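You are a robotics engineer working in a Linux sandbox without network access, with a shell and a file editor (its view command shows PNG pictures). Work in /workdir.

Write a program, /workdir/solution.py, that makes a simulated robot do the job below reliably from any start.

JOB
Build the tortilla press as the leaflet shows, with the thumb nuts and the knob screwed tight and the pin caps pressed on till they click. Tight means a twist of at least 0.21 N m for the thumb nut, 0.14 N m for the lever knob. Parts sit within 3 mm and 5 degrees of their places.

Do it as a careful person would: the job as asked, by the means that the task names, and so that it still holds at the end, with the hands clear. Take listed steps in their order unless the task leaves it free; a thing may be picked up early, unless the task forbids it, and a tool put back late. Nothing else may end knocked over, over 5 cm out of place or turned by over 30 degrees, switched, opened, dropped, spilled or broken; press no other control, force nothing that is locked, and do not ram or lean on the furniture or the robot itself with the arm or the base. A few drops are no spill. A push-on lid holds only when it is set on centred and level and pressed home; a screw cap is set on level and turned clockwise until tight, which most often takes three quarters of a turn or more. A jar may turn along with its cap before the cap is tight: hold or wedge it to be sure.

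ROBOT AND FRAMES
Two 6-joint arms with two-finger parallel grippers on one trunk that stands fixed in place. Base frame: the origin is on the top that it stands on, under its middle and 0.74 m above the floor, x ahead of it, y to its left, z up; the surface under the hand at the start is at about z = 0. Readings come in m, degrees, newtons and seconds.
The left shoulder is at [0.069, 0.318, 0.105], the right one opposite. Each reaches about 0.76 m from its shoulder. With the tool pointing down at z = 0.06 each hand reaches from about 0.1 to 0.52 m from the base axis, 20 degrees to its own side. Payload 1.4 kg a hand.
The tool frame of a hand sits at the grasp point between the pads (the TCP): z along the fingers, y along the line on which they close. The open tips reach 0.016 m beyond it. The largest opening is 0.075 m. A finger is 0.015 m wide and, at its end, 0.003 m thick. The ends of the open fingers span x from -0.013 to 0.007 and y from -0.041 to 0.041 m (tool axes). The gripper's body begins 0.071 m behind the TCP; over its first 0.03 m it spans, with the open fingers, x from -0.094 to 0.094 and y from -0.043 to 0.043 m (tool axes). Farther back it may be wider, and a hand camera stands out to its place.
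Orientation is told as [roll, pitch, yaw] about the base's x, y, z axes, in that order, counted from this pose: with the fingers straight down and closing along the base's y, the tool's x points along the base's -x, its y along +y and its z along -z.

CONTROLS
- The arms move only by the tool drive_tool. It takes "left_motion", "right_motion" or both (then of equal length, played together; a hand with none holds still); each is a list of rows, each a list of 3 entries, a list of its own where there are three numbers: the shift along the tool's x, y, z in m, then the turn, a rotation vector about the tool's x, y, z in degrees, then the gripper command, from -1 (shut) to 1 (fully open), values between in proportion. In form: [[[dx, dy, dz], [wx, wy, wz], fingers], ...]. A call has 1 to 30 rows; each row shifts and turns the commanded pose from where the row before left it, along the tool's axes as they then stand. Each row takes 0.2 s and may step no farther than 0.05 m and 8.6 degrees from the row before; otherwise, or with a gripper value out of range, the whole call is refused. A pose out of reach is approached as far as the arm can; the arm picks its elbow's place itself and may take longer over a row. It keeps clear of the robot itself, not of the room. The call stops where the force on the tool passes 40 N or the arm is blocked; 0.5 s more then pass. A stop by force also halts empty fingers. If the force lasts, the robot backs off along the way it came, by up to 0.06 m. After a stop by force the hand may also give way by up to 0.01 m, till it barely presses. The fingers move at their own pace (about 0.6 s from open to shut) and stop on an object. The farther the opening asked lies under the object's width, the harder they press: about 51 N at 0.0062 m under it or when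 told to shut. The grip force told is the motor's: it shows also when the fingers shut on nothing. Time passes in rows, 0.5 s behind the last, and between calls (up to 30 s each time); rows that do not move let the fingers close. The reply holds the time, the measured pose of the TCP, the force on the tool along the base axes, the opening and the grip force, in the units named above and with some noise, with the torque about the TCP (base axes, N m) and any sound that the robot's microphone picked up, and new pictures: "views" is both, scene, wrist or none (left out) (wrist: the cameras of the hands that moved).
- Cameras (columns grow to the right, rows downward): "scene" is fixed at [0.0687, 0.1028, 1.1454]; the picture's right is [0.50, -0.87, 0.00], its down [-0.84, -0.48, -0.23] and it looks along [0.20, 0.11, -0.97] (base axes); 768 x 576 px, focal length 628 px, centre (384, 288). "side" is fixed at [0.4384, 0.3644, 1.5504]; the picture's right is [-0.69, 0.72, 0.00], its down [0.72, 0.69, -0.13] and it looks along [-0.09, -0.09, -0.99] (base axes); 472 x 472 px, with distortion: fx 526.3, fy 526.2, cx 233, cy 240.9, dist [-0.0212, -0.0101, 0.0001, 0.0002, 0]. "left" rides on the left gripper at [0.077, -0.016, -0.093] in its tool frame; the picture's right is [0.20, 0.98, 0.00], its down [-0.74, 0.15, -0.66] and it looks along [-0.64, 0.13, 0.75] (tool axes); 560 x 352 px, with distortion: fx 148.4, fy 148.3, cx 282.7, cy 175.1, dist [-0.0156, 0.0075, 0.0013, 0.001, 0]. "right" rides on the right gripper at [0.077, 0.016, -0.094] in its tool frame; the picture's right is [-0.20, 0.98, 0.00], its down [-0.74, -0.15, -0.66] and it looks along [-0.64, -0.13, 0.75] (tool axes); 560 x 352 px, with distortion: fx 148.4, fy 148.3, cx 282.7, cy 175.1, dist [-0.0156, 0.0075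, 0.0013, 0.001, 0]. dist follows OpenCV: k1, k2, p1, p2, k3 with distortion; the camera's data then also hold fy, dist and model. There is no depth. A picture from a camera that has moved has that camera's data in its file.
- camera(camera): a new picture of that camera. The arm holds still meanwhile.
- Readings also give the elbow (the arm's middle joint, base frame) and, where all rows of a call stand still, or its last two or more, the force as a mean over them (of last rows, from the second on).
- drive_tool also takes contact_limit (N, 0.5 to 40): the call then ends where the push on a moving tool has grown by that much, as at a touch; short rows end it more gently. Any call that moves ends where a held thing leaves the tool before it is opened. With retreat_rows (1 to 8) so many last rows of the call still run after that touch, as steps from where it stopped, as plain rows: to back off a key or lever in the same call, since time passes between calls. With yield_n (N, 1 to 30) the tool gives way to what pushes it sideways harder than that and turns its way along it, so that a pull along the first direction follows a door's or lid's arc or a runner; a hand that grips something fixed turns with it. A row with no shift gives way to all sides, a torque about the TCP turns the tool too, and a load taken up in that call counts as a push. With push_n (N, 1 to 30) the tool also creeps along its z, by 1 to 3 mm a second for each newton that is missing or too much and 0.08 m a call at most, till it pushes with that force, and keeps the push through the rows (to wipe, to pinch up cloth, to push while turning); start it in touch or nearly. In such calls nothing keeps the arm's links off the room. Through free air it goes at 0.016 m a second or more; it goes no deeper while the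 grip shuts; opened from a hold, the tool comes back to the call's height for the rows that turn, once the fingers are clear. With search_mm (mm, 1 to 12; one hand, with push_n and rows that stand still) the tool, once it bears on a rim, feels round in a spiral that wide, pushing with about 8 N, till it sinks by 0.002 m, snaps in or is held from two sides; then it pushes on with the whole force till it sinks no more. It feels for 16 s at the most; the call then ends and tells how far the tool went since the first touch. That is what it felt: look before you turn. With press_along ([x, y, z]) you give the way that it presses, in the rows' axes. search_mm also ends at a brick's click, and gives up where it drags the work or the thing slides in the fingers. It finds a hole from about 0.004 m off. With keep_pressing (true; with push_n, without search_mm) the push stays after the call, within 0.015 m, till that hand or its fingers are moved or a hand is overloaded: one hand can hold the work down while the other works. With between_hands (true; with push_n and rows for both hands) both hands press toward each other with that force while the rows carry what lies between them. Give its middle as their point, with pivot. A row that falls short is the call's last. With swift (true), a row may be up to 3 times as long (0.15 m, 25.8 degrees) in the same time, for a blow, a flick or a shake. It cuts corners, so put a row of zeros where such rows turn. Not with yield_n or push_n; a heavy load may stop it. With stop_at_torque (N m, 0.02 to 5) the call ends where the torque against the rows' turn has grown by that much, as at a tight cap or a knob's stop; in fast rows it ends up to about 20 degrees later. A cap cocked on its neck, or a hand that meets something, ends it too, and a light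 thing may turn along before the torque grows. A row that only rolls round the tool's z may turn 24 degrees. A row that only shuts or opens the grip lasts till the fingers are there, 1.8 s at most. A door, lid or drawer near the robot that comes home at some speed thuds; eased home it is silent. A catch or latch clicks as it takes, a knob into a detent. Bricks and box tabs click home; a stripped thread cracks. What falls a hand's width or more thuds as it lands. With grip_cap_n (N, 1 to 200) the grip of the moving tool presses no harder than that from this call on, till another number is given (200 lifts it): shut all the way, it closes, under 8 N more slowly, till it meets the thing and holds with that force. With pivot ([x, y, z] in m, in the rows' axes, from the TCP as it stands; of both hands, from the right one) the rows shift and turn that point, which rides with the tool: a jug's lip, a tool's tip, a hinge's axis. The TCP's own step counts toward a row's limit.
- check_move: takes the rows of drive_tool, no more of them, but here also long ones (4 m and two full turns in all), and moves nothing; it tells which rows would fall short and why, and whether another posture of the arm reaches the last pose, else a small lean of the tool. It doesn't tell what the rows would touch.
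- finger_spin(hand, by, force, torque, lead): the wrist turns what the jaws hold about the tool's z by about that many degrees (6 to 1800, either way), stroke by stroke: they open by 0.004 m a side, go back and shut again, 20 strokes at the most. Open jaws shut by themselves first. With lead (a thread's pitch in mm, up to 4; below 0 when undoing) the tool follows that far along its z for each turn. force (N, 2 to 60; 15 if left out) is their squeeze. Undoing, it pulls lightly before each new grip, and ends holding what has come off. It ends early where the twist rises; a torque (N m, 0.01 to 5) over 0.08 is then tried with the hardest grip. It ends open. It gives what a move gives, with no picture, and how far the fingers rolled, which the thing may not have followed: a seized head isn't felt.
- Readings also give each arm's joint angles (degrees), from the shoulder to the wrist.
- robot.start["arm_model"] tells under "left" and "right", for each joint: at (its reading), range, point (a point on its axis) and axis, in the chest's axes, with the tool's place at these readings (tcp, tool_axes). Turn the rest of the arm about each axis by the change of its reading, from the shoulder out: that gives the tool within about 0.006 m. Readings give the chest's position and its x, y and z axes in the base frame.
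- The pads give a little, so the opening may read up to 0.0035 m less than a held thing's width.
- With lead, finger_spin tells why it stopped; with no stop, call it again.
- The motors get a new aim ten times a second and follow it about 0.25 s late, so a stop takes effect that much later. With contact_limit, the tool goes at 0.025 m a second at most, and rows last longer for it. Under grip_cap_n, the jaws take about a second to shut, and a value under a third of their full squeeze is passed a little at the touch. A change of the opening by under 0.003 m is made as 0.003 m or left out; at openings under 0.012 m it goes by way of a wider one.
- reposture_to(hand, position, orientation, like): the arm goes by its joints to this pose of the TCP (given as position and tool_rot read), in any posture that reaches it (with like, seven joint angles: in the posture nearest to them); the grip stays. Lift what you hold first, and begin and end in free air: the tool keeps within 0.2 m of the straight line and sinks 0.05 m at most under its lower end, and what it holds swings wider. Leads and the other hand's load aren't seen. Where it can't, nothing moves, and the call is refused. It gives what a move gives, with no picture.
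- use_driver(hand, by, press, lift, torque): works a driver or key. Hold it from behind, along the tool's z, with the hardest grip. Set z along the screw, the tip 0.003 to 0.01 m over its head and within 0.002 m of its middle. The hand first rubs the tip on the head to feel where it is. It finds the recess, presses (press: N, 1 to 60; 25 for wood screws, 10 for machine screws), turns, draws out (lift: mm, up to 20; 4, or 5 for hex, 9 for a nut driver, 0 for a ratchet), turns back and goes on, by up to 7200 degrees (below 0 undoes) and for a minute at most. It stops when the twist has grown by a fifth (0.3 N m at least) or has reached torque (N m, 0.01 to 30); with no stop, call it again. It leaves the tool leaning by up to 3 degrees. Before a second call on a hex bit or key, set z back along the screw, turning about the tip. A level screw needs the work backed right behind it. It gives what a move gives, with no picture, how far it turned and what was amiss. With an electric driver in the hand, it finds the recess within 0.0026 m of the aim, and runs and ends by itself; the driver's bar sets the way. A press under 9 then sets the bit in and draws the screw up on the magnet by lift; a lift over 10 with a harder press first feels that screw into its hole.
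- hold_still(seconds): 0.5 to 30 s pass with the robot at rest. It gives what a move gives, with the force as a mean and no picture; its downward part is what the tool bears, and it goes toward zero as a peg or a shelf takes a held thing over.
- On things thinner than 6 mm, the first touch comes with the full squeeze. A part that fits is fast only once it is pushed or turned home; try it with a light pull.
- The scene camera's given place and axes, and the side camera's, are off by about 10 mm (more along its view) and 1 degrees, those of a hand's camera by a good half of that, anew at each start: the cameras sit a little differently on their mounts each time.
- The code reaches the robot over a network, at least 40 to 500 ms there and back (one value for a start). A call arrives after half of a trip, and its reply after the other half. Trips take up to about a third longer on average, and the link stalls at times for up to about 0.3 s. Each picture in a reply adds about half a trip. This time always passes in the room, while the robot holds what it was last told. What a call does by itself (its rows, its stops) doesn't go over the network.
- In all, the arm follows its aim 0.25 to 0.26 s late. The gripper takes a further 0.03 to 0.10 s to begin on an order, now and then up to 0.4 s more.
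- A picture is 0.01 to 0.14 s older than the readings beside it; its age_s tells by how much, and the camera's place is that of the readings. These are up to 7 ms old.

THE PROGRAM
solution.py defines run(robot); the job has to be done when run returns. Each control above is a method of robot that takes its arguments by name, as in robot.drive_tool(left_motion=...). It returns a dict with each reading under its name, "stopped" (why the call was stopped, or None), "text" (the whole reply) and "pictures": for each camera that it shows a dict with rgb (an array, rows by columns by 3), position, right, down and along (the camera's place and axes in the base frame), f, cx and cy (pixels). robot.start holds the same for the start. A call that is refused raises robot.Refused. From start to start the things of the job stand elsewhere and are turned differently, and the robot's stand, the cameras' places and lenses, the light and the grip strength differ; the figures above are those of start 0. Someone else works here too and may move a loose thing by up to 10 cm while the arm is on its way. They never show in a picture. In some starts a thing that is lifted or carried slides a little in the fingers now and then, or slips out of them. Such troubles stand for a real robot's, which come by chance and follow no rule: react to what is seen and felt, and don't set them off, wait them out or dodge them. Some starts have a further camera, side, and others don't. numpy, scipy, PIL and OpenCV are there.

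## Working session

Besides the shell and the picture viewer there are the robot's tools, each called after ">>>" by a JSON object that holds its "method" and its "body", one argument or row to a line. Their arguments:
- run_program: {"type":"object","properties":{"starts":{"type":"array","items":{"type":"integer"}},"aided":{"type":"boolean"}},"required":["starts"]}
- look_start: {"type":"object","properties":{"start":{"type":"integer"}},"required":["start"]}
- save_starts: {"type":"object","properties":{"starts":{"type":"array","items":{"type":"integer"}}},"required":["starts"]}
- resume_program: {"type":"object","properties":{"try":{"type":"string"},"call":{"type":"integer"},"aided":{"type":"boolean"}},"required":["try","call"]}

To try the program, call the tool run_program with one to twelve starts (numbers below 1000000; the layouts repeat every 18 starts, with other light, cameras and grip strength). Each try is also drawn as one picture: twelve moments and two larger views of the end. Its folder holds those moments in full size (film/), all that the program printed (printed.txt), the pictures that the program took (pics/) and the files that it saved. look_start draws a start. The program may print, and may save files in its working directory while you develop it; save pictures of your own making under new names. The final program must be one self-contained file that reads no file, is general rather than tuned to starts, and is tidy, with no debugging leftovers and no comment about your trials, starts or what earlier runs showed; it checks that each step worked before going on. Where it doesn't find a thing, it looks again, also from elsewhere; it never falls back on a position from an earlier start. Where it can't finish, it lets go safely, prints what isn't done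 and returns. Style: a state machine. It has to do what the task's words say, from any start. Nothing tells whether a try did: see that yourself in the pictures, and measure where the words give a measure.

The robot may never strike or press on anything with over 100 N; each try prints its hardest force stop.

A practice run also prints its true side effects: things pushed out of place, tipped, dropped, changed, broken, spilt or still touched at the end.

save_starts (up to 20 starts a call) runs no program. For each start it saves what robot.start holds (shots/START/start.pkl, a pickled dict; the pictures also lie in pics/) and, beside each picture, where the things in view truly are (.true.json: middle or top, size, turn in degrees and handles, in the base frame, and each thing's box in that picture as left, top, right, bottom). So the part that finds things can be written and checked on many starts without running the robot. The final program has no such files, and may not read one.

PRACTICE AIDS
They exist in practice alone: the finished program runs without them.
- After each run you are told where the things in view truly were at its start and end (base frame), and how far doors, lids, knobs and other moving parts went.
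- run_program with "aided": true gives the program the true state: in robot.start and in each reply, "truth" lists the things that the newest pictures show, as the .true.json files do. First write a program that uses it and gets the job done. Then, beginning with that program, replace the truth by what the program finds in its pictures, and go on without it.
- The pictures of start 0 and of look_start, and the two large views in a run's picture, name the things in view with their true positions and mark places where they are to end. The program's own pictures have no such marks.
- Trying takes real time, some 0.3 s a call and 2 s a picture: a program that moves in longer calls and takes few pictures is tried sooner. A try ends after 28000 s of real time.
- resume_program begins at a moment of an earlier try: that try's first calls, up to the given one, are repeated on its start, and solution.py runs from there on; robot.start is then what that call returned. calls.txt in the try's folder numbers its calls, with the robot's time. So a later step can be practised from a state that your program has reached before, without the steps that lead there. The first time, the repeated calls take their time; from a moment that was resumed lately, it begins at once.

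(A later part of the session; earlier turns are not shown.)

```bash
cd /workdir; cat src/s09_search.py
```

```text
# ---------------------------------------------------------------------------------------------
# Finding the parts
# ---------------------------------------------------------------------------------------------

# A sighting counts when its likeness in colour plus twice its edge score reaches the bar.
Guise = namedtuple("Guise", "count paint lying yaws bar")
GUISES = {
    "base": Guise(1, "wood", shift(), range(-90, 90, 10), 2.0),
    "plate": Guise(1, "wood", shift(), range(0, 360, 10), 1.85),
    "leaflet": Guise(1, "print", turn(1, 30), range(-42, 43, 7), 1.9),
    "lever": Guise(1, "wood", shift(), range(0, 180, 5), 1.85),
    "hinge": Guise(1, "light", shift(), range(0, 180, 9), 1.85),
    "fork": Guise(1, "dark", shift(), range(0, 180, 9), 1.7),
    "rest": Guise(1, "wood", shift(), range(0, 180, 10), 1.6),
    "pad": Guise(1, "light", shift(), range(0, 180, 15), 2.0),
    "knob": Guise(1, "red", shift(), range(0, 360, 360), 1.9),
    "nut": Guise(4, "brass", shift(), range(0, 360, 360), 1.8),
    "pin": Guise(2, "dark", at(z=11.2), range(0, 360, 12), 1.35),
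    "cap": Guise(2, "red", at(z=11.1), range(-60, 90, 60), 1.4),
}
RIVALS = (("base", "plate"), ("leaflet",), ("lever", "hinge", "fork", "rest", "pad"), ("knob", "nut", "pin", "cap"))
GROOVES = [end @ at(x, 29) for end in TWICE for x in (-30, 30)]
TWO_ENDED, PROVEN = ("base", "plate", "lever", "cap"), 4.0
RING, MATCH = 32, 0.5
SWIVEL = np.eye(6)[0]
OVERLOOK, DRAWN_UP, LEANING_OUT = np.array([(0, 0, -5, 85, 0, 0), (0, -22, -8, 78, 0, 0), (0, 10, -20, 80, 0, 0)])
TOUR = ((0, 90), (45, -100), (-40, 0), (15, 0), (-55, 100), (0, -100), (60, 90), (-55, -100))


@cache
def probes(kind):
    """Points inside a part as it lies, and two rings round it: on the table and at its top."""
    shape, lying = SHAPES[kind], GUISES[kind].lying
    points = np.random.default_rng(0).uniform(shape.low, shape.high, (4000, 3))
    inner = np.any([(points @ normals.T < offsets - 1 * MM).all(1) for normals, offsets, *_ in shape.solids], 0)
    body = apply(lying, shape.points)
    hull = cv2.convexHull(body[:, :2].astype(np.float32), clockwise=False)[:, 0]
    sides = np.roll(hull, -1, 0) - hull
    ends = np.cumsum(norm(sides))
    stations = np.linspace(0, ends[-1], RING, endpoint=False)
    i = np.searchsorted(ends, stations)
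    along = unit(sides[i])
    rim = hull[i] + sides[i] - along * (ends[i] - stations)[:, None]
    rim += along[:, ::-1] * (1, -1) * (0.005 + 0.04 * shape.radius)
    return np.vstack([ring(rim, 0), ring(rim, body[:, 2].max()), apply(lying, points[inner][:48])])


@cache
def marks(kind):
    """The edges of a part that would lie elsewhere if it were turned end for end."""
    shape = copy.copy(SHAPES[kind])
    odd = cKDTree(apply(TWICE[1], shape.points)).query(shape.points)[0] > 2 * MM
    shape.samples = [np.vstack(shape.samples)[odd]]
    return shape.done()


def marks_proof(picture, kind, T, hidden):
    """How much better a part's marks meet the picture's edges at T than turned end for end."""
    fits = [refine(picture, marks(kind), U, spread(0.3, 0.1), hidden, np.zeros(6)) for U in T @ TWICE]
    return sum(sign * (fit.score - 0.22) * fit.size for sign, fit in zip((1, -1), fits) if fit)


def mouth_proof(picture, kind, T, hidden):
    """Whether a cap's end that faces the camera has a hole in it, or none, as it should at T."""
    facing = unit(inv(T)[:3, 3])[1]
    face = np.vstack([disc(radius, corners=16) for radius in (6.8, 8, 1.2, 2.5, 3.8)])
    points = apply(T, ring(face, np.sign(facing) * CAP_HALF, "y") * MM)
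    if abs(facing) < 0.5 or norm(T[:3, 3]) > 0.3 or hidden(points).any() or not picture.cells(points)[0].all():
        return 0.0
    values, plane = picture.rgb[picture.cells(points)][:, 0], np.c_[face, np.ones(len(face))]
    misses = values - plane @ np.linalg.lstsq(plane[:32], values[:32], rcond=None)[0]
    rim, middle = (np.sqrt(np.mean(some ** 2)) for some in (misses[:32], misses[32:]))
    return np.sign(facing) * np.clip(6 * (middle / (rim + 0.5) - 1.9), -5, 5) * (rim < 5)


def painted_share(picture, kind, T, hidden):
    """How much of what can be seen of a part at T has the part's colour."""
    points = apply(T @ inv(GUISES[kind].lying), probes(kind)[2 * RING:])
    cells = picture.cells(points)
    shown = (cells[0] > 0) & ~hidden(points)
    return picture.paints[GUISES[kind].paint][cells][shown].sum() / (shown.sum() + 1)


def largest_first(thing):
    return thing.kind == "leaflet", -thing.shape.radius


def stands(spots):
    """Poses on the table from rows of x, y and yaw."""
    poses = turn(2, spots[:, 2])
    poses[:, :2, 3] = spots[:, :2]
    return poses


def onto_table(camera, points):
    """Where the lines of sight through points meet the table, all in the camera's frame."""
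    fall = np.maximum(-points @ camera[2, :3], 0.1 * norm(points))
    return points * (camera[2, 3] / fall)[..., None]


def resemblance(picture, kind, cells, free):
    """From a part's probes: the share of it in free view, and how much that looks like the part."""
    free = free * (cells[0] > 0)
    paint, table = (picture.paints[name][cells] * free for name in (GUISES[kind].paint, "table"))
    shown = free[..., 2 * RING:].mean(-1)
    painted = (paint + free - table)[..., 2 * RING:].mean(-1) / np.maximum(shown, 0.01) - 1
    other = free - paint if kind == "leaflet" else np.maximum(table, 0.4 * (free - paint))
    clear = np.maximum(other[..., :RING], other[..., RING:2 * RING])
    known = np.maximum(np.minimum(free[..., :RING], free[..., RING:2 * RING]), clear)
    return shown, np.maximum(painted, 0) * (clear + 0.5 * (1 - known)).mean(-1)


class Search:
    """Looks through one picture for parts of the right colour and outline with table round them."""

    def __init__(self, picture, camera, hidden):
        self.picture, self.into, self.eye = picture, inv(camera), camera[:3, 3]
        columns, rows = (np.arange(2, size, 4) for size in picture.size)
        self.rays = picture.rays(grid(rows, columns)[:, ::-1])
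        covered = hidden(onto_table(camera, self.rays)).reshape(len(rows), -1).astype(np.uint8)
        self.free = 1 - cv2.resize(cv2.dilate(covered, np.ones((2, 2))), tuple(picture.size))

    def match(self, kind, poses, in_view):
        """Scores for poses on the table; they fade where less than the share in_view is shown."""
        scores = []
        for some in np.array_split(poses, 1 + len(poses) // 1000):
            cells = self.picture.cells(apply(self.into @ some, probes(kind)))
            shown, likeness = resemblance(self.picture, kind, cells, self.free[cells])
            scores.append(likeness * ramp(shown, in_view - 0.3, in_view))
        return np.concatenate(scores)

    def candidates(self, kind, count, walls, in_view):
        """The likeliest poses on the table for a kind of part."""
        shape, guise = SHAPES[kind], GUISES[kind]
        breadth = np.median(shape.high - shape.low)
        step, centre = np.clip(breadth / 5, 0.004, 0.02), probes(kind)[2 * RING:].mean(0)
        places = grid(np.arange(-0.02, walls[0] + 0.02, step), np.arange(-walls[2], walls[1], step), centre[2:])
        far, cells = norm(places - self.eye), self.picture.cells(apply(self.into, places))
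        painted = cv2.dilate(self.picture.paints[guise.paint], np.ones((5, 5)))[cells] > 0.5
        places = places[painted & (self.picture.paints["table"][cells] < 0.6) & (self.free[cells] > 0) & (cells[0] > 0)
                        & (self.eye[2] > 0.4 * far) & (self.picture.focal[0] * breadth > 8 * far)]
        spots = np.c_[np.repeat(places[:, :2], len(guise.yaws), 0), np.tile(guise.yaws, len(places))]
        spots[:, :2] -= apply(turn(2, spots[:, 2]), centre)[:, :2]
        scores = self.match(kind, stands(spots), in_view)
        found = []
        while len(found) < count and len(spots) and scores.max() > 0.6 * MATCH:
            spot = spots[scores.argmax()]
            scores[norm(spots[:, :2] - spot[:2]) < max(0.6 * shape.radius, 0.016)] = 0
            for share in (0.5, 0.25):
                near = spot + grid(*[range(-2, 3)] * 3) * share * (step, step, guise.yaws.step % 360)
                values = self.match(kind, stands(near), in_view)
                spot = near[values > values.max() - 0.01].mean(0)
            found.append(stands(spot[None])[0])
        return found


class Finder(Rig):
    """Keeps track of which things are found and which are missing."""

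    def __init__(self, robot):
        super().__init__(robot)
        self.missing = [Thing(self.belief, kind) for kind, guise in GUISES.items() for _ in range(guise.count)]
        self.fixed_cameras = {name: Frame(self.belief, None, Picture(data).stated_pose, spread((10, 10, 15), 1))
                              for name, data in robot.start["pictures"].items() if name not in SIDES}

    def forget(self, thing):
        thing.hand_to(None)
        self.things.remove(thing)
        self.missing.append(thing)

    def doubt(self, viewer, thing):
        """How far, across the line of sight, a thing may lie from where a camera expects it."""
        T, _, covariance = self.belief.relation(viewer, thing)
        sight = unit(inv(T)[:3, 3] - thing.shape.middle)
        A = (np.eye(3) - np.outer(sight, sight)) @ adjoint(pose(None, -thing.shape.middle))[:3]
        return np.sqrt(np.trace(A @ covariance @ A.T))

    def recheck(self, picture, viewer, thing, leeway=None):
        """Measures a thing that lies on the table; forgets it if it plainly is not there."""
        hidden, guise = self.screen(viewer, [thing]), GUISES[thing.kind]

        def probe(T):
            points = apply(T @ inv(guise.lying), probes(thing.kind))
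            return picture.cells(points), ~hidden(onto_table(viewer.pose, points))

        T = inv(viewer.pose) @ thing.pose
        doubt = self.doubt(viewer, thing) / thing.shape.radius
        (rows, columns), free = probe(T)
        shown = (free & (rows > 0))[2 * RING:]
        if doubt > 0.6 + 0.006 / thing.shape.radius or (shown.mean() < 0.15 and thing.kind != "base"):
            return None
        fit = self.observe(picture, viewer, thing, leeway,
                           lambda U: doubt < 0.2 or resemblance(picture, thing.kind, *probe(U))[1] > 0.3)
        sight = viewer.pose[:3, 3] - thing.centre
        pixels = picture.focal[0] * np.median(thing.shape.high - thing.shape.low) / norm(sight)
        if doubt < 0.3 and pixels > 8 and not (fit and 1.3 + 2 * fit.score > guise.bar):
            bare = (picture.paints["table"][rows, columns][2 * RING:] * shown).mean()
            plain = shown.mean() > 0.85 and norm(sight) < 0.25 and unit(sight)[2] > 0.7
            if bare > (0.55 if fit or thing.kind != "base" else 0.12) or plain and not (fit and thing.kind == "base"):
                self.forget(thing)
                return None
        if fit:
            thing.seen_close |= norm(sight) < 0.3 and shown.mean() > 0.6
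            self.tell_ends(picture, viewer, thing)
        return fit

    def tell_ends(self, picture, viewer, thing):
        """Weighs the marks that tell one end of a thing from the other; turns it round if they say so."""
        if thing.kind in TWO_ENDED and thing.proof < 5 * PROVEN:
            T, hidden = inv(viewer.pose) @ thing.pose, self.screen(viewer, [thing])
            thing.proof += (mouth_proof if thing.kind == "cap" else marks_proof)(picture, thing.kind, T, hidden)
            if thing.proof < -1:
                thing.rebase(TWICE[1])
                thing.proof = -thing.proof

    def crowded(self, thing, viewer):
        """Whether a thing would lie in another, or could be one of its kind that is known already."""
        points = apply(thing.pose @ inv(GUISES[thing.kind].lying), probes(thing.kind)[2 * RING:])
        for other in self.things:
            if (shape_distance(other.shape, apply(inv(other.pose), points)) < 0).mean() > 0.2:
                return True
            if other.kind == thing.kind and norm(other.centre - thing.centre) < 0.015 + 2.5 * self.doubt(viewer, other):
                return True
        return False

    def try_place(self, picture, viewer, thing, stand):
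        """Sets a missing thing where the search puts it, and gives its fit there."""
        guise = GUISES[thing.kind]
        thing.put(None, stand @ guise.lying, spread(0.01, 0.01))
        thing.blur(thing.looseness((60, 60, 0.15), (0.05, 0.05, 0.45 * guise.yaws.step)))
        if self.crowded(thing, viewer):
            return None
        T, _, prior = self.belief.relation(viewer, thing)
        sight = unit(inv(T)[:3, 3] - thing.shape.middle)
        located = np.pad(np.eye(3) - np.outer(sight, sight), (0, 3)) / (0.002 + 0.045 * thing.shape.radius) ** 2
        fit = fit_shape(picture, thing.shape, T, np.linalg.inv(np.linalg.inv(prior) + located), self.screen(viewer))
        return fit if fit and fit.score > GOOD_FIT and fit.size > 15 else None

    def offers(self, picture, viewer, search, kind, leniency):
        """Places where a missing kind of part seems to lie, as (merit, kind, stand)."""
        wanted, in_view = [thing for thing in self.missing if thing.kind == kind], 0.9 - leniency
        places = search.candidates(kind, len(wanted) + 2, self.walls, in_view) if wanted else []
        if wanted and kind == "pin":
            places += [t.pose @ groove for t in self.things if t.kind == "rest" for groove in GROOVES]
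        for stand in places:
            score = search.match(kind, stand[None], in_view)[0]
            fit = score > MATCH and self.try_place(picture, viewer, wanted[0], stand)
            if fit and score + 2 * fit.score > GUISES[kind].bar - leniency:
                yield score + 2 * fit.score - GUISES[kind].bar, kind, stand

    def scan(self, picture, viewer, leniency=0.0):
        """Checks the known things in a picture, and looks through it for the missing ones."""
        for thing in sorted(self.things, key=largest_first):
            if thing.parent is None:
                self.recheck(picture, viewer, thing, self.leeway(thing) if thing.kind == "cap" else None)
        search = Search(picture, viewer.pose, self.screen(viewer))
        self.note_table(picture, viewer, search)
        for kinds in RIVALS:
            offers = [offer for kind in kinds for offer in self.offers(picture, viewer, search, kind, leniency)]
            for _, kind, stand in sorted(offers, key=lambda offer: -offer[0]):
                thing = next((thing for thing in self.missing if thing.kind == kind), None)
                fit = thing and self.try_place(picture, viewer, thing, stand)
                if fit:
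                    self.belief.absorb(viewer, thing, fit)
                    self.missing.remove(thing)
                    self.things.append(thing)
                    thing.proof, thing.seen_close = 0.0, False
                    self.tell_ends(picture, viewer, thing)
            if offers:
                search = Search(picture, viewer.pose, self.screen(viewer))

    def note_table(self, picture, viewer, search):
        """Walls may stand at the table's edges: widens the free room to the table that is surely there."""
        table = cv2.erode(((picture.paints["table"] > 0.7) & (search.free > 0)).astype(np.uint8), np.ones((5, 5)))
        rays = search.rays[table[2::4, 2::4].ravel() > 0]
        rays = rays[-rays @ viewer.pose[2, :3] > 0.35 * norm(rays)]
        if len(rays) > 50:
            J = viewer.jacobian()
            errors = 2 * np.linalg.cholesky(J @ self.belief.covariance @ J.T).T
            reaches = [np.sort(apply(camera, onto_table(camera, rays)) @ WALL_WAYS.T, 0)[-8]
                       for camera in viewer.pose @ twist(np.vstack([errors, -errors]))]
            self.walls = np.maximum(self.walls, np.min(reaches, 0))

    def look(self, arm, *wanted, others=0):
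        """Measures the wanted things, and some others in view; tells whether it saw the first."""
        picture = self.wrist_picture(arm)
        into = inv(arm.camera.pose)
        points = {t: apply(into, t.centre) for t in self.things if t not in wanted and t.parent is None}
        shown = [t for t, point in points.items() if picture.shows(point, picture.project(point))]
        shown.sort(key=lambda t: norm(points[t]) - 1.5 * t.shape.radius)
        fits = {}
        for thing in sorted({*wanted, *shown[:others]}, key=largest_first):
            if thing is arm.held and thing.kind == "pin":
                continue  # It swings in the fingers along this camera's line of sight.
            measure = self.recheck if thing.parent is None else self.observe
            fits[thing] = measure(picture, arm.camera, thing, self.leeway(thing) if thing in wanted else None)
        return fits.get(wanted[0]) is not None

    def scan_with(self, camera, leniency=0.0):
        """Scans a new picture from a hand, or from a fixed camera given by name."""
        if camera in self.arms:
            self.scan(self.wrist_picture(camera), camera.camera, leniency)
        else:
            self.scan(self.picture(camera), self.fixed_cameras[camera], leniency)

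    def parking(self, arm):
        """A posture drawn up and swung as far out of the way as the walls allow."""
        qs = np.vstack([LEANING_OUT, *[DRAWN_UP] * 7]) + np.outer((80, 80, 60, 40, 20, 10, 0, -15), SWIVEL) * arm.side
        gaps = Space(arm, FULL_OPENING, [], self.walls).clearance(qs)
        return qs[np.minimum(gaps, 0.02).argmax()]

    def park(self, arm):
        q = self.parking(arm)
        if np.abs(arm.q - q).max() > 8:
            self.travel(arm, q)

    def view(self, arm, thing, avoid=()):
        """Brings a hand's camera near a thing, away from the places to avoid; tells whether it could."""
        yaw, lean, back, aside = grid(np.arange(0, 360, 20), (20, 0, -20, -40), (0, 0.03, 0.07), (0.03, 0, -0.04)).T
        poses = shift(*thing.centre) @ turn(2, yaw) @ turn(1, lean) @ DOWN
        poses = poses @ twist(np.outer(aside, np.r_[X, 0, 0, 0]) - np.outer(back + 0.07 + thing.shape.radius / 2, np.r_[Z, 0, 0, 0]))
        qs, eyes = arm.solve(poses), (poses @ arm.camera.local)[:, :3, 3]
        sights = unit(eyes - thing.centre)
        costs = norm(qs - arm.q) / 150 + back / 0.05 + np.abs(aside) / 0.06 + 3 * np.abs(sights[:, 2] - 0.8)
        if thing.kind == "cap":
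            costs -= 5 * np.abs(sights @ thing.pose[:3, 1])
        for eye in avoid:
            costs += 3 * ramp(norm(eyes - eye), 0.15, 0)
        good, space = np.flatnonzero(arm.slack(qs) > 4), self.space(arm, FULL_OPENING)
        good = good[np.minimum(space.clearance(qs[good]), space.zone_gap(qs[good])) > 0.025]
        if len(good):
            self.travel(arm, qs[good[costs[good].argmin()]], FULL_OPENING)
        return len(good) > 0

    def watch(self, arm, thing, base, key=0, postures=()):
        """Brings a hand's camera to where it best tells how a part, near one of its keys, stands to the base.

        It keeps clear of the other arm, also in further postures. Tells whether it found a place.
        """
        how, other, count = HANDLING[thing.kind], self.other(arm), 8000
        point, random = apply(thing.pose, how.keys[key]), np.random.default_rng(int(self.reply["t"]))
        yaw, lean, tilt, far = random.uniform((0, -70, -30, 0.07), (360, 30, 30, 0.24), (count, 4)).T
        poses = turn(2, yaw) @ turn(1, lean) @ turn(0, tilt) @ DOWN
        sights = unit(np.c_[random.uniform((-0.9, -0.7), (0.9, 0.1), (count, 2)), np.ones(count)]) * far[:, None]
        poses[:, :3, 3] = point - (poses[:, :3, :3] @ apply(arm.camera.local, sights)[..., None])[..., 0]
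        qs = arm.solve(poses)
        qs = qs[arm.slack(qs) > 4][:400]
        space, balls = self.space(arm, FULL_OPENING), [other.balls(q, FULL_OPENING / 2) for q in (other.q, *postures)]
        space.other = tuple(map(np.concatenate, zip(*balls)))
        qs = qs[np.minimum(space.clearance(qs), space.zone_gap(qs)) > 0.025][:60]
        priors = {thing: spread(3, 3), base: spread(3, 1)}
        assemblies = {each: self.assembly(each) for each in priors}

        def vagueness(q):
            total = 0.0
            with arm.supposing(q):
                for each, (members, shape) in assemblies.items():
                    T = inv(arm.camera.pose) @ each.pose
                    chosen = arm.lens.outline(shape, T, self.screen(arm.camera, members), gap=4)[0]
                    motion = arm.lens.sensitivity(shape, T, chosen)
                    after = np.linalg.inv(np.linalg.inv(priors[each]) + motion.T @ motion / (1 + len(chosen) / 100))
                    for mark in how.keys:
                        A = adjoint(inv(thing.pose @ shift(*mark)) @ each.pose)[:3] * how.weights[:, None]
                        total += np.trace(A @ after @ A.T)
            return total

        for q in sorted(qs, key=vagueness)[:3]:
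            with suppress(Trouble):
                self.travel(arm, q, FULL_OPENING)
                return True
        return False

    def tour(self, wanted):
        """Looks over the table from ever more places, and ever less strictly, while wanted() holds."""
        for leniency in (0.0, 0.15, 0.3):
            for swivel, roll in TOUR:
                for name in self.fixed_cameras:
                    if wanted():
                        self.scan_with(name, leniency)
                for arm in self.arms:
                    q = OVERLOOK + arm.side * np.array([swivel, 0, 0, 0, 0, roll])
                    if wanted() and self.space(arm, FULL_OPENING).clearance(q[None])[0] > ROOMY:
                        self.travel(arm, q, FULL_OPENING)
                        self.scan_with(arm, leniency)

    def seek(self, kind, wanted):
        """Looks for the missing things of a kind where they were last, then all over the table."""
        for thing in [thing for thing in self.missing if thing.kind == kind and thing.seen_close]:
            for arm in self.nearest_arms(thing):
                if wanted():
                    self.park(self.other(arm))
                    if self.view(arm, thing):
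                        self.scan_with(arm)
        if wanted():
            for arm in self.arms:
                self.park(arm)
        self.tour(wanted)

    def inspect(self, thing, arms):
        """Looks at a thing from close by until it is measured and its ends are told apart."""
        eyes = []
        for arm in [arm for arm in arms for _ in range(2)]:
            if thing not in self.things or thing.seen_close and (thing.kind not in TWO_ENDED or thing.proof > PROVEN):
                return
            self.park(self.other(arm))
            if self.view(arm, thing, eyes):
                eyes.append(arm.camera.pose[:3, 3])
                self.scan_with(arm)

    def nearest_arms(self, thing):
        return sorted(self.arms, key=lambda arm: norm(arm.mount[:3, 3] - thing.centre))
```

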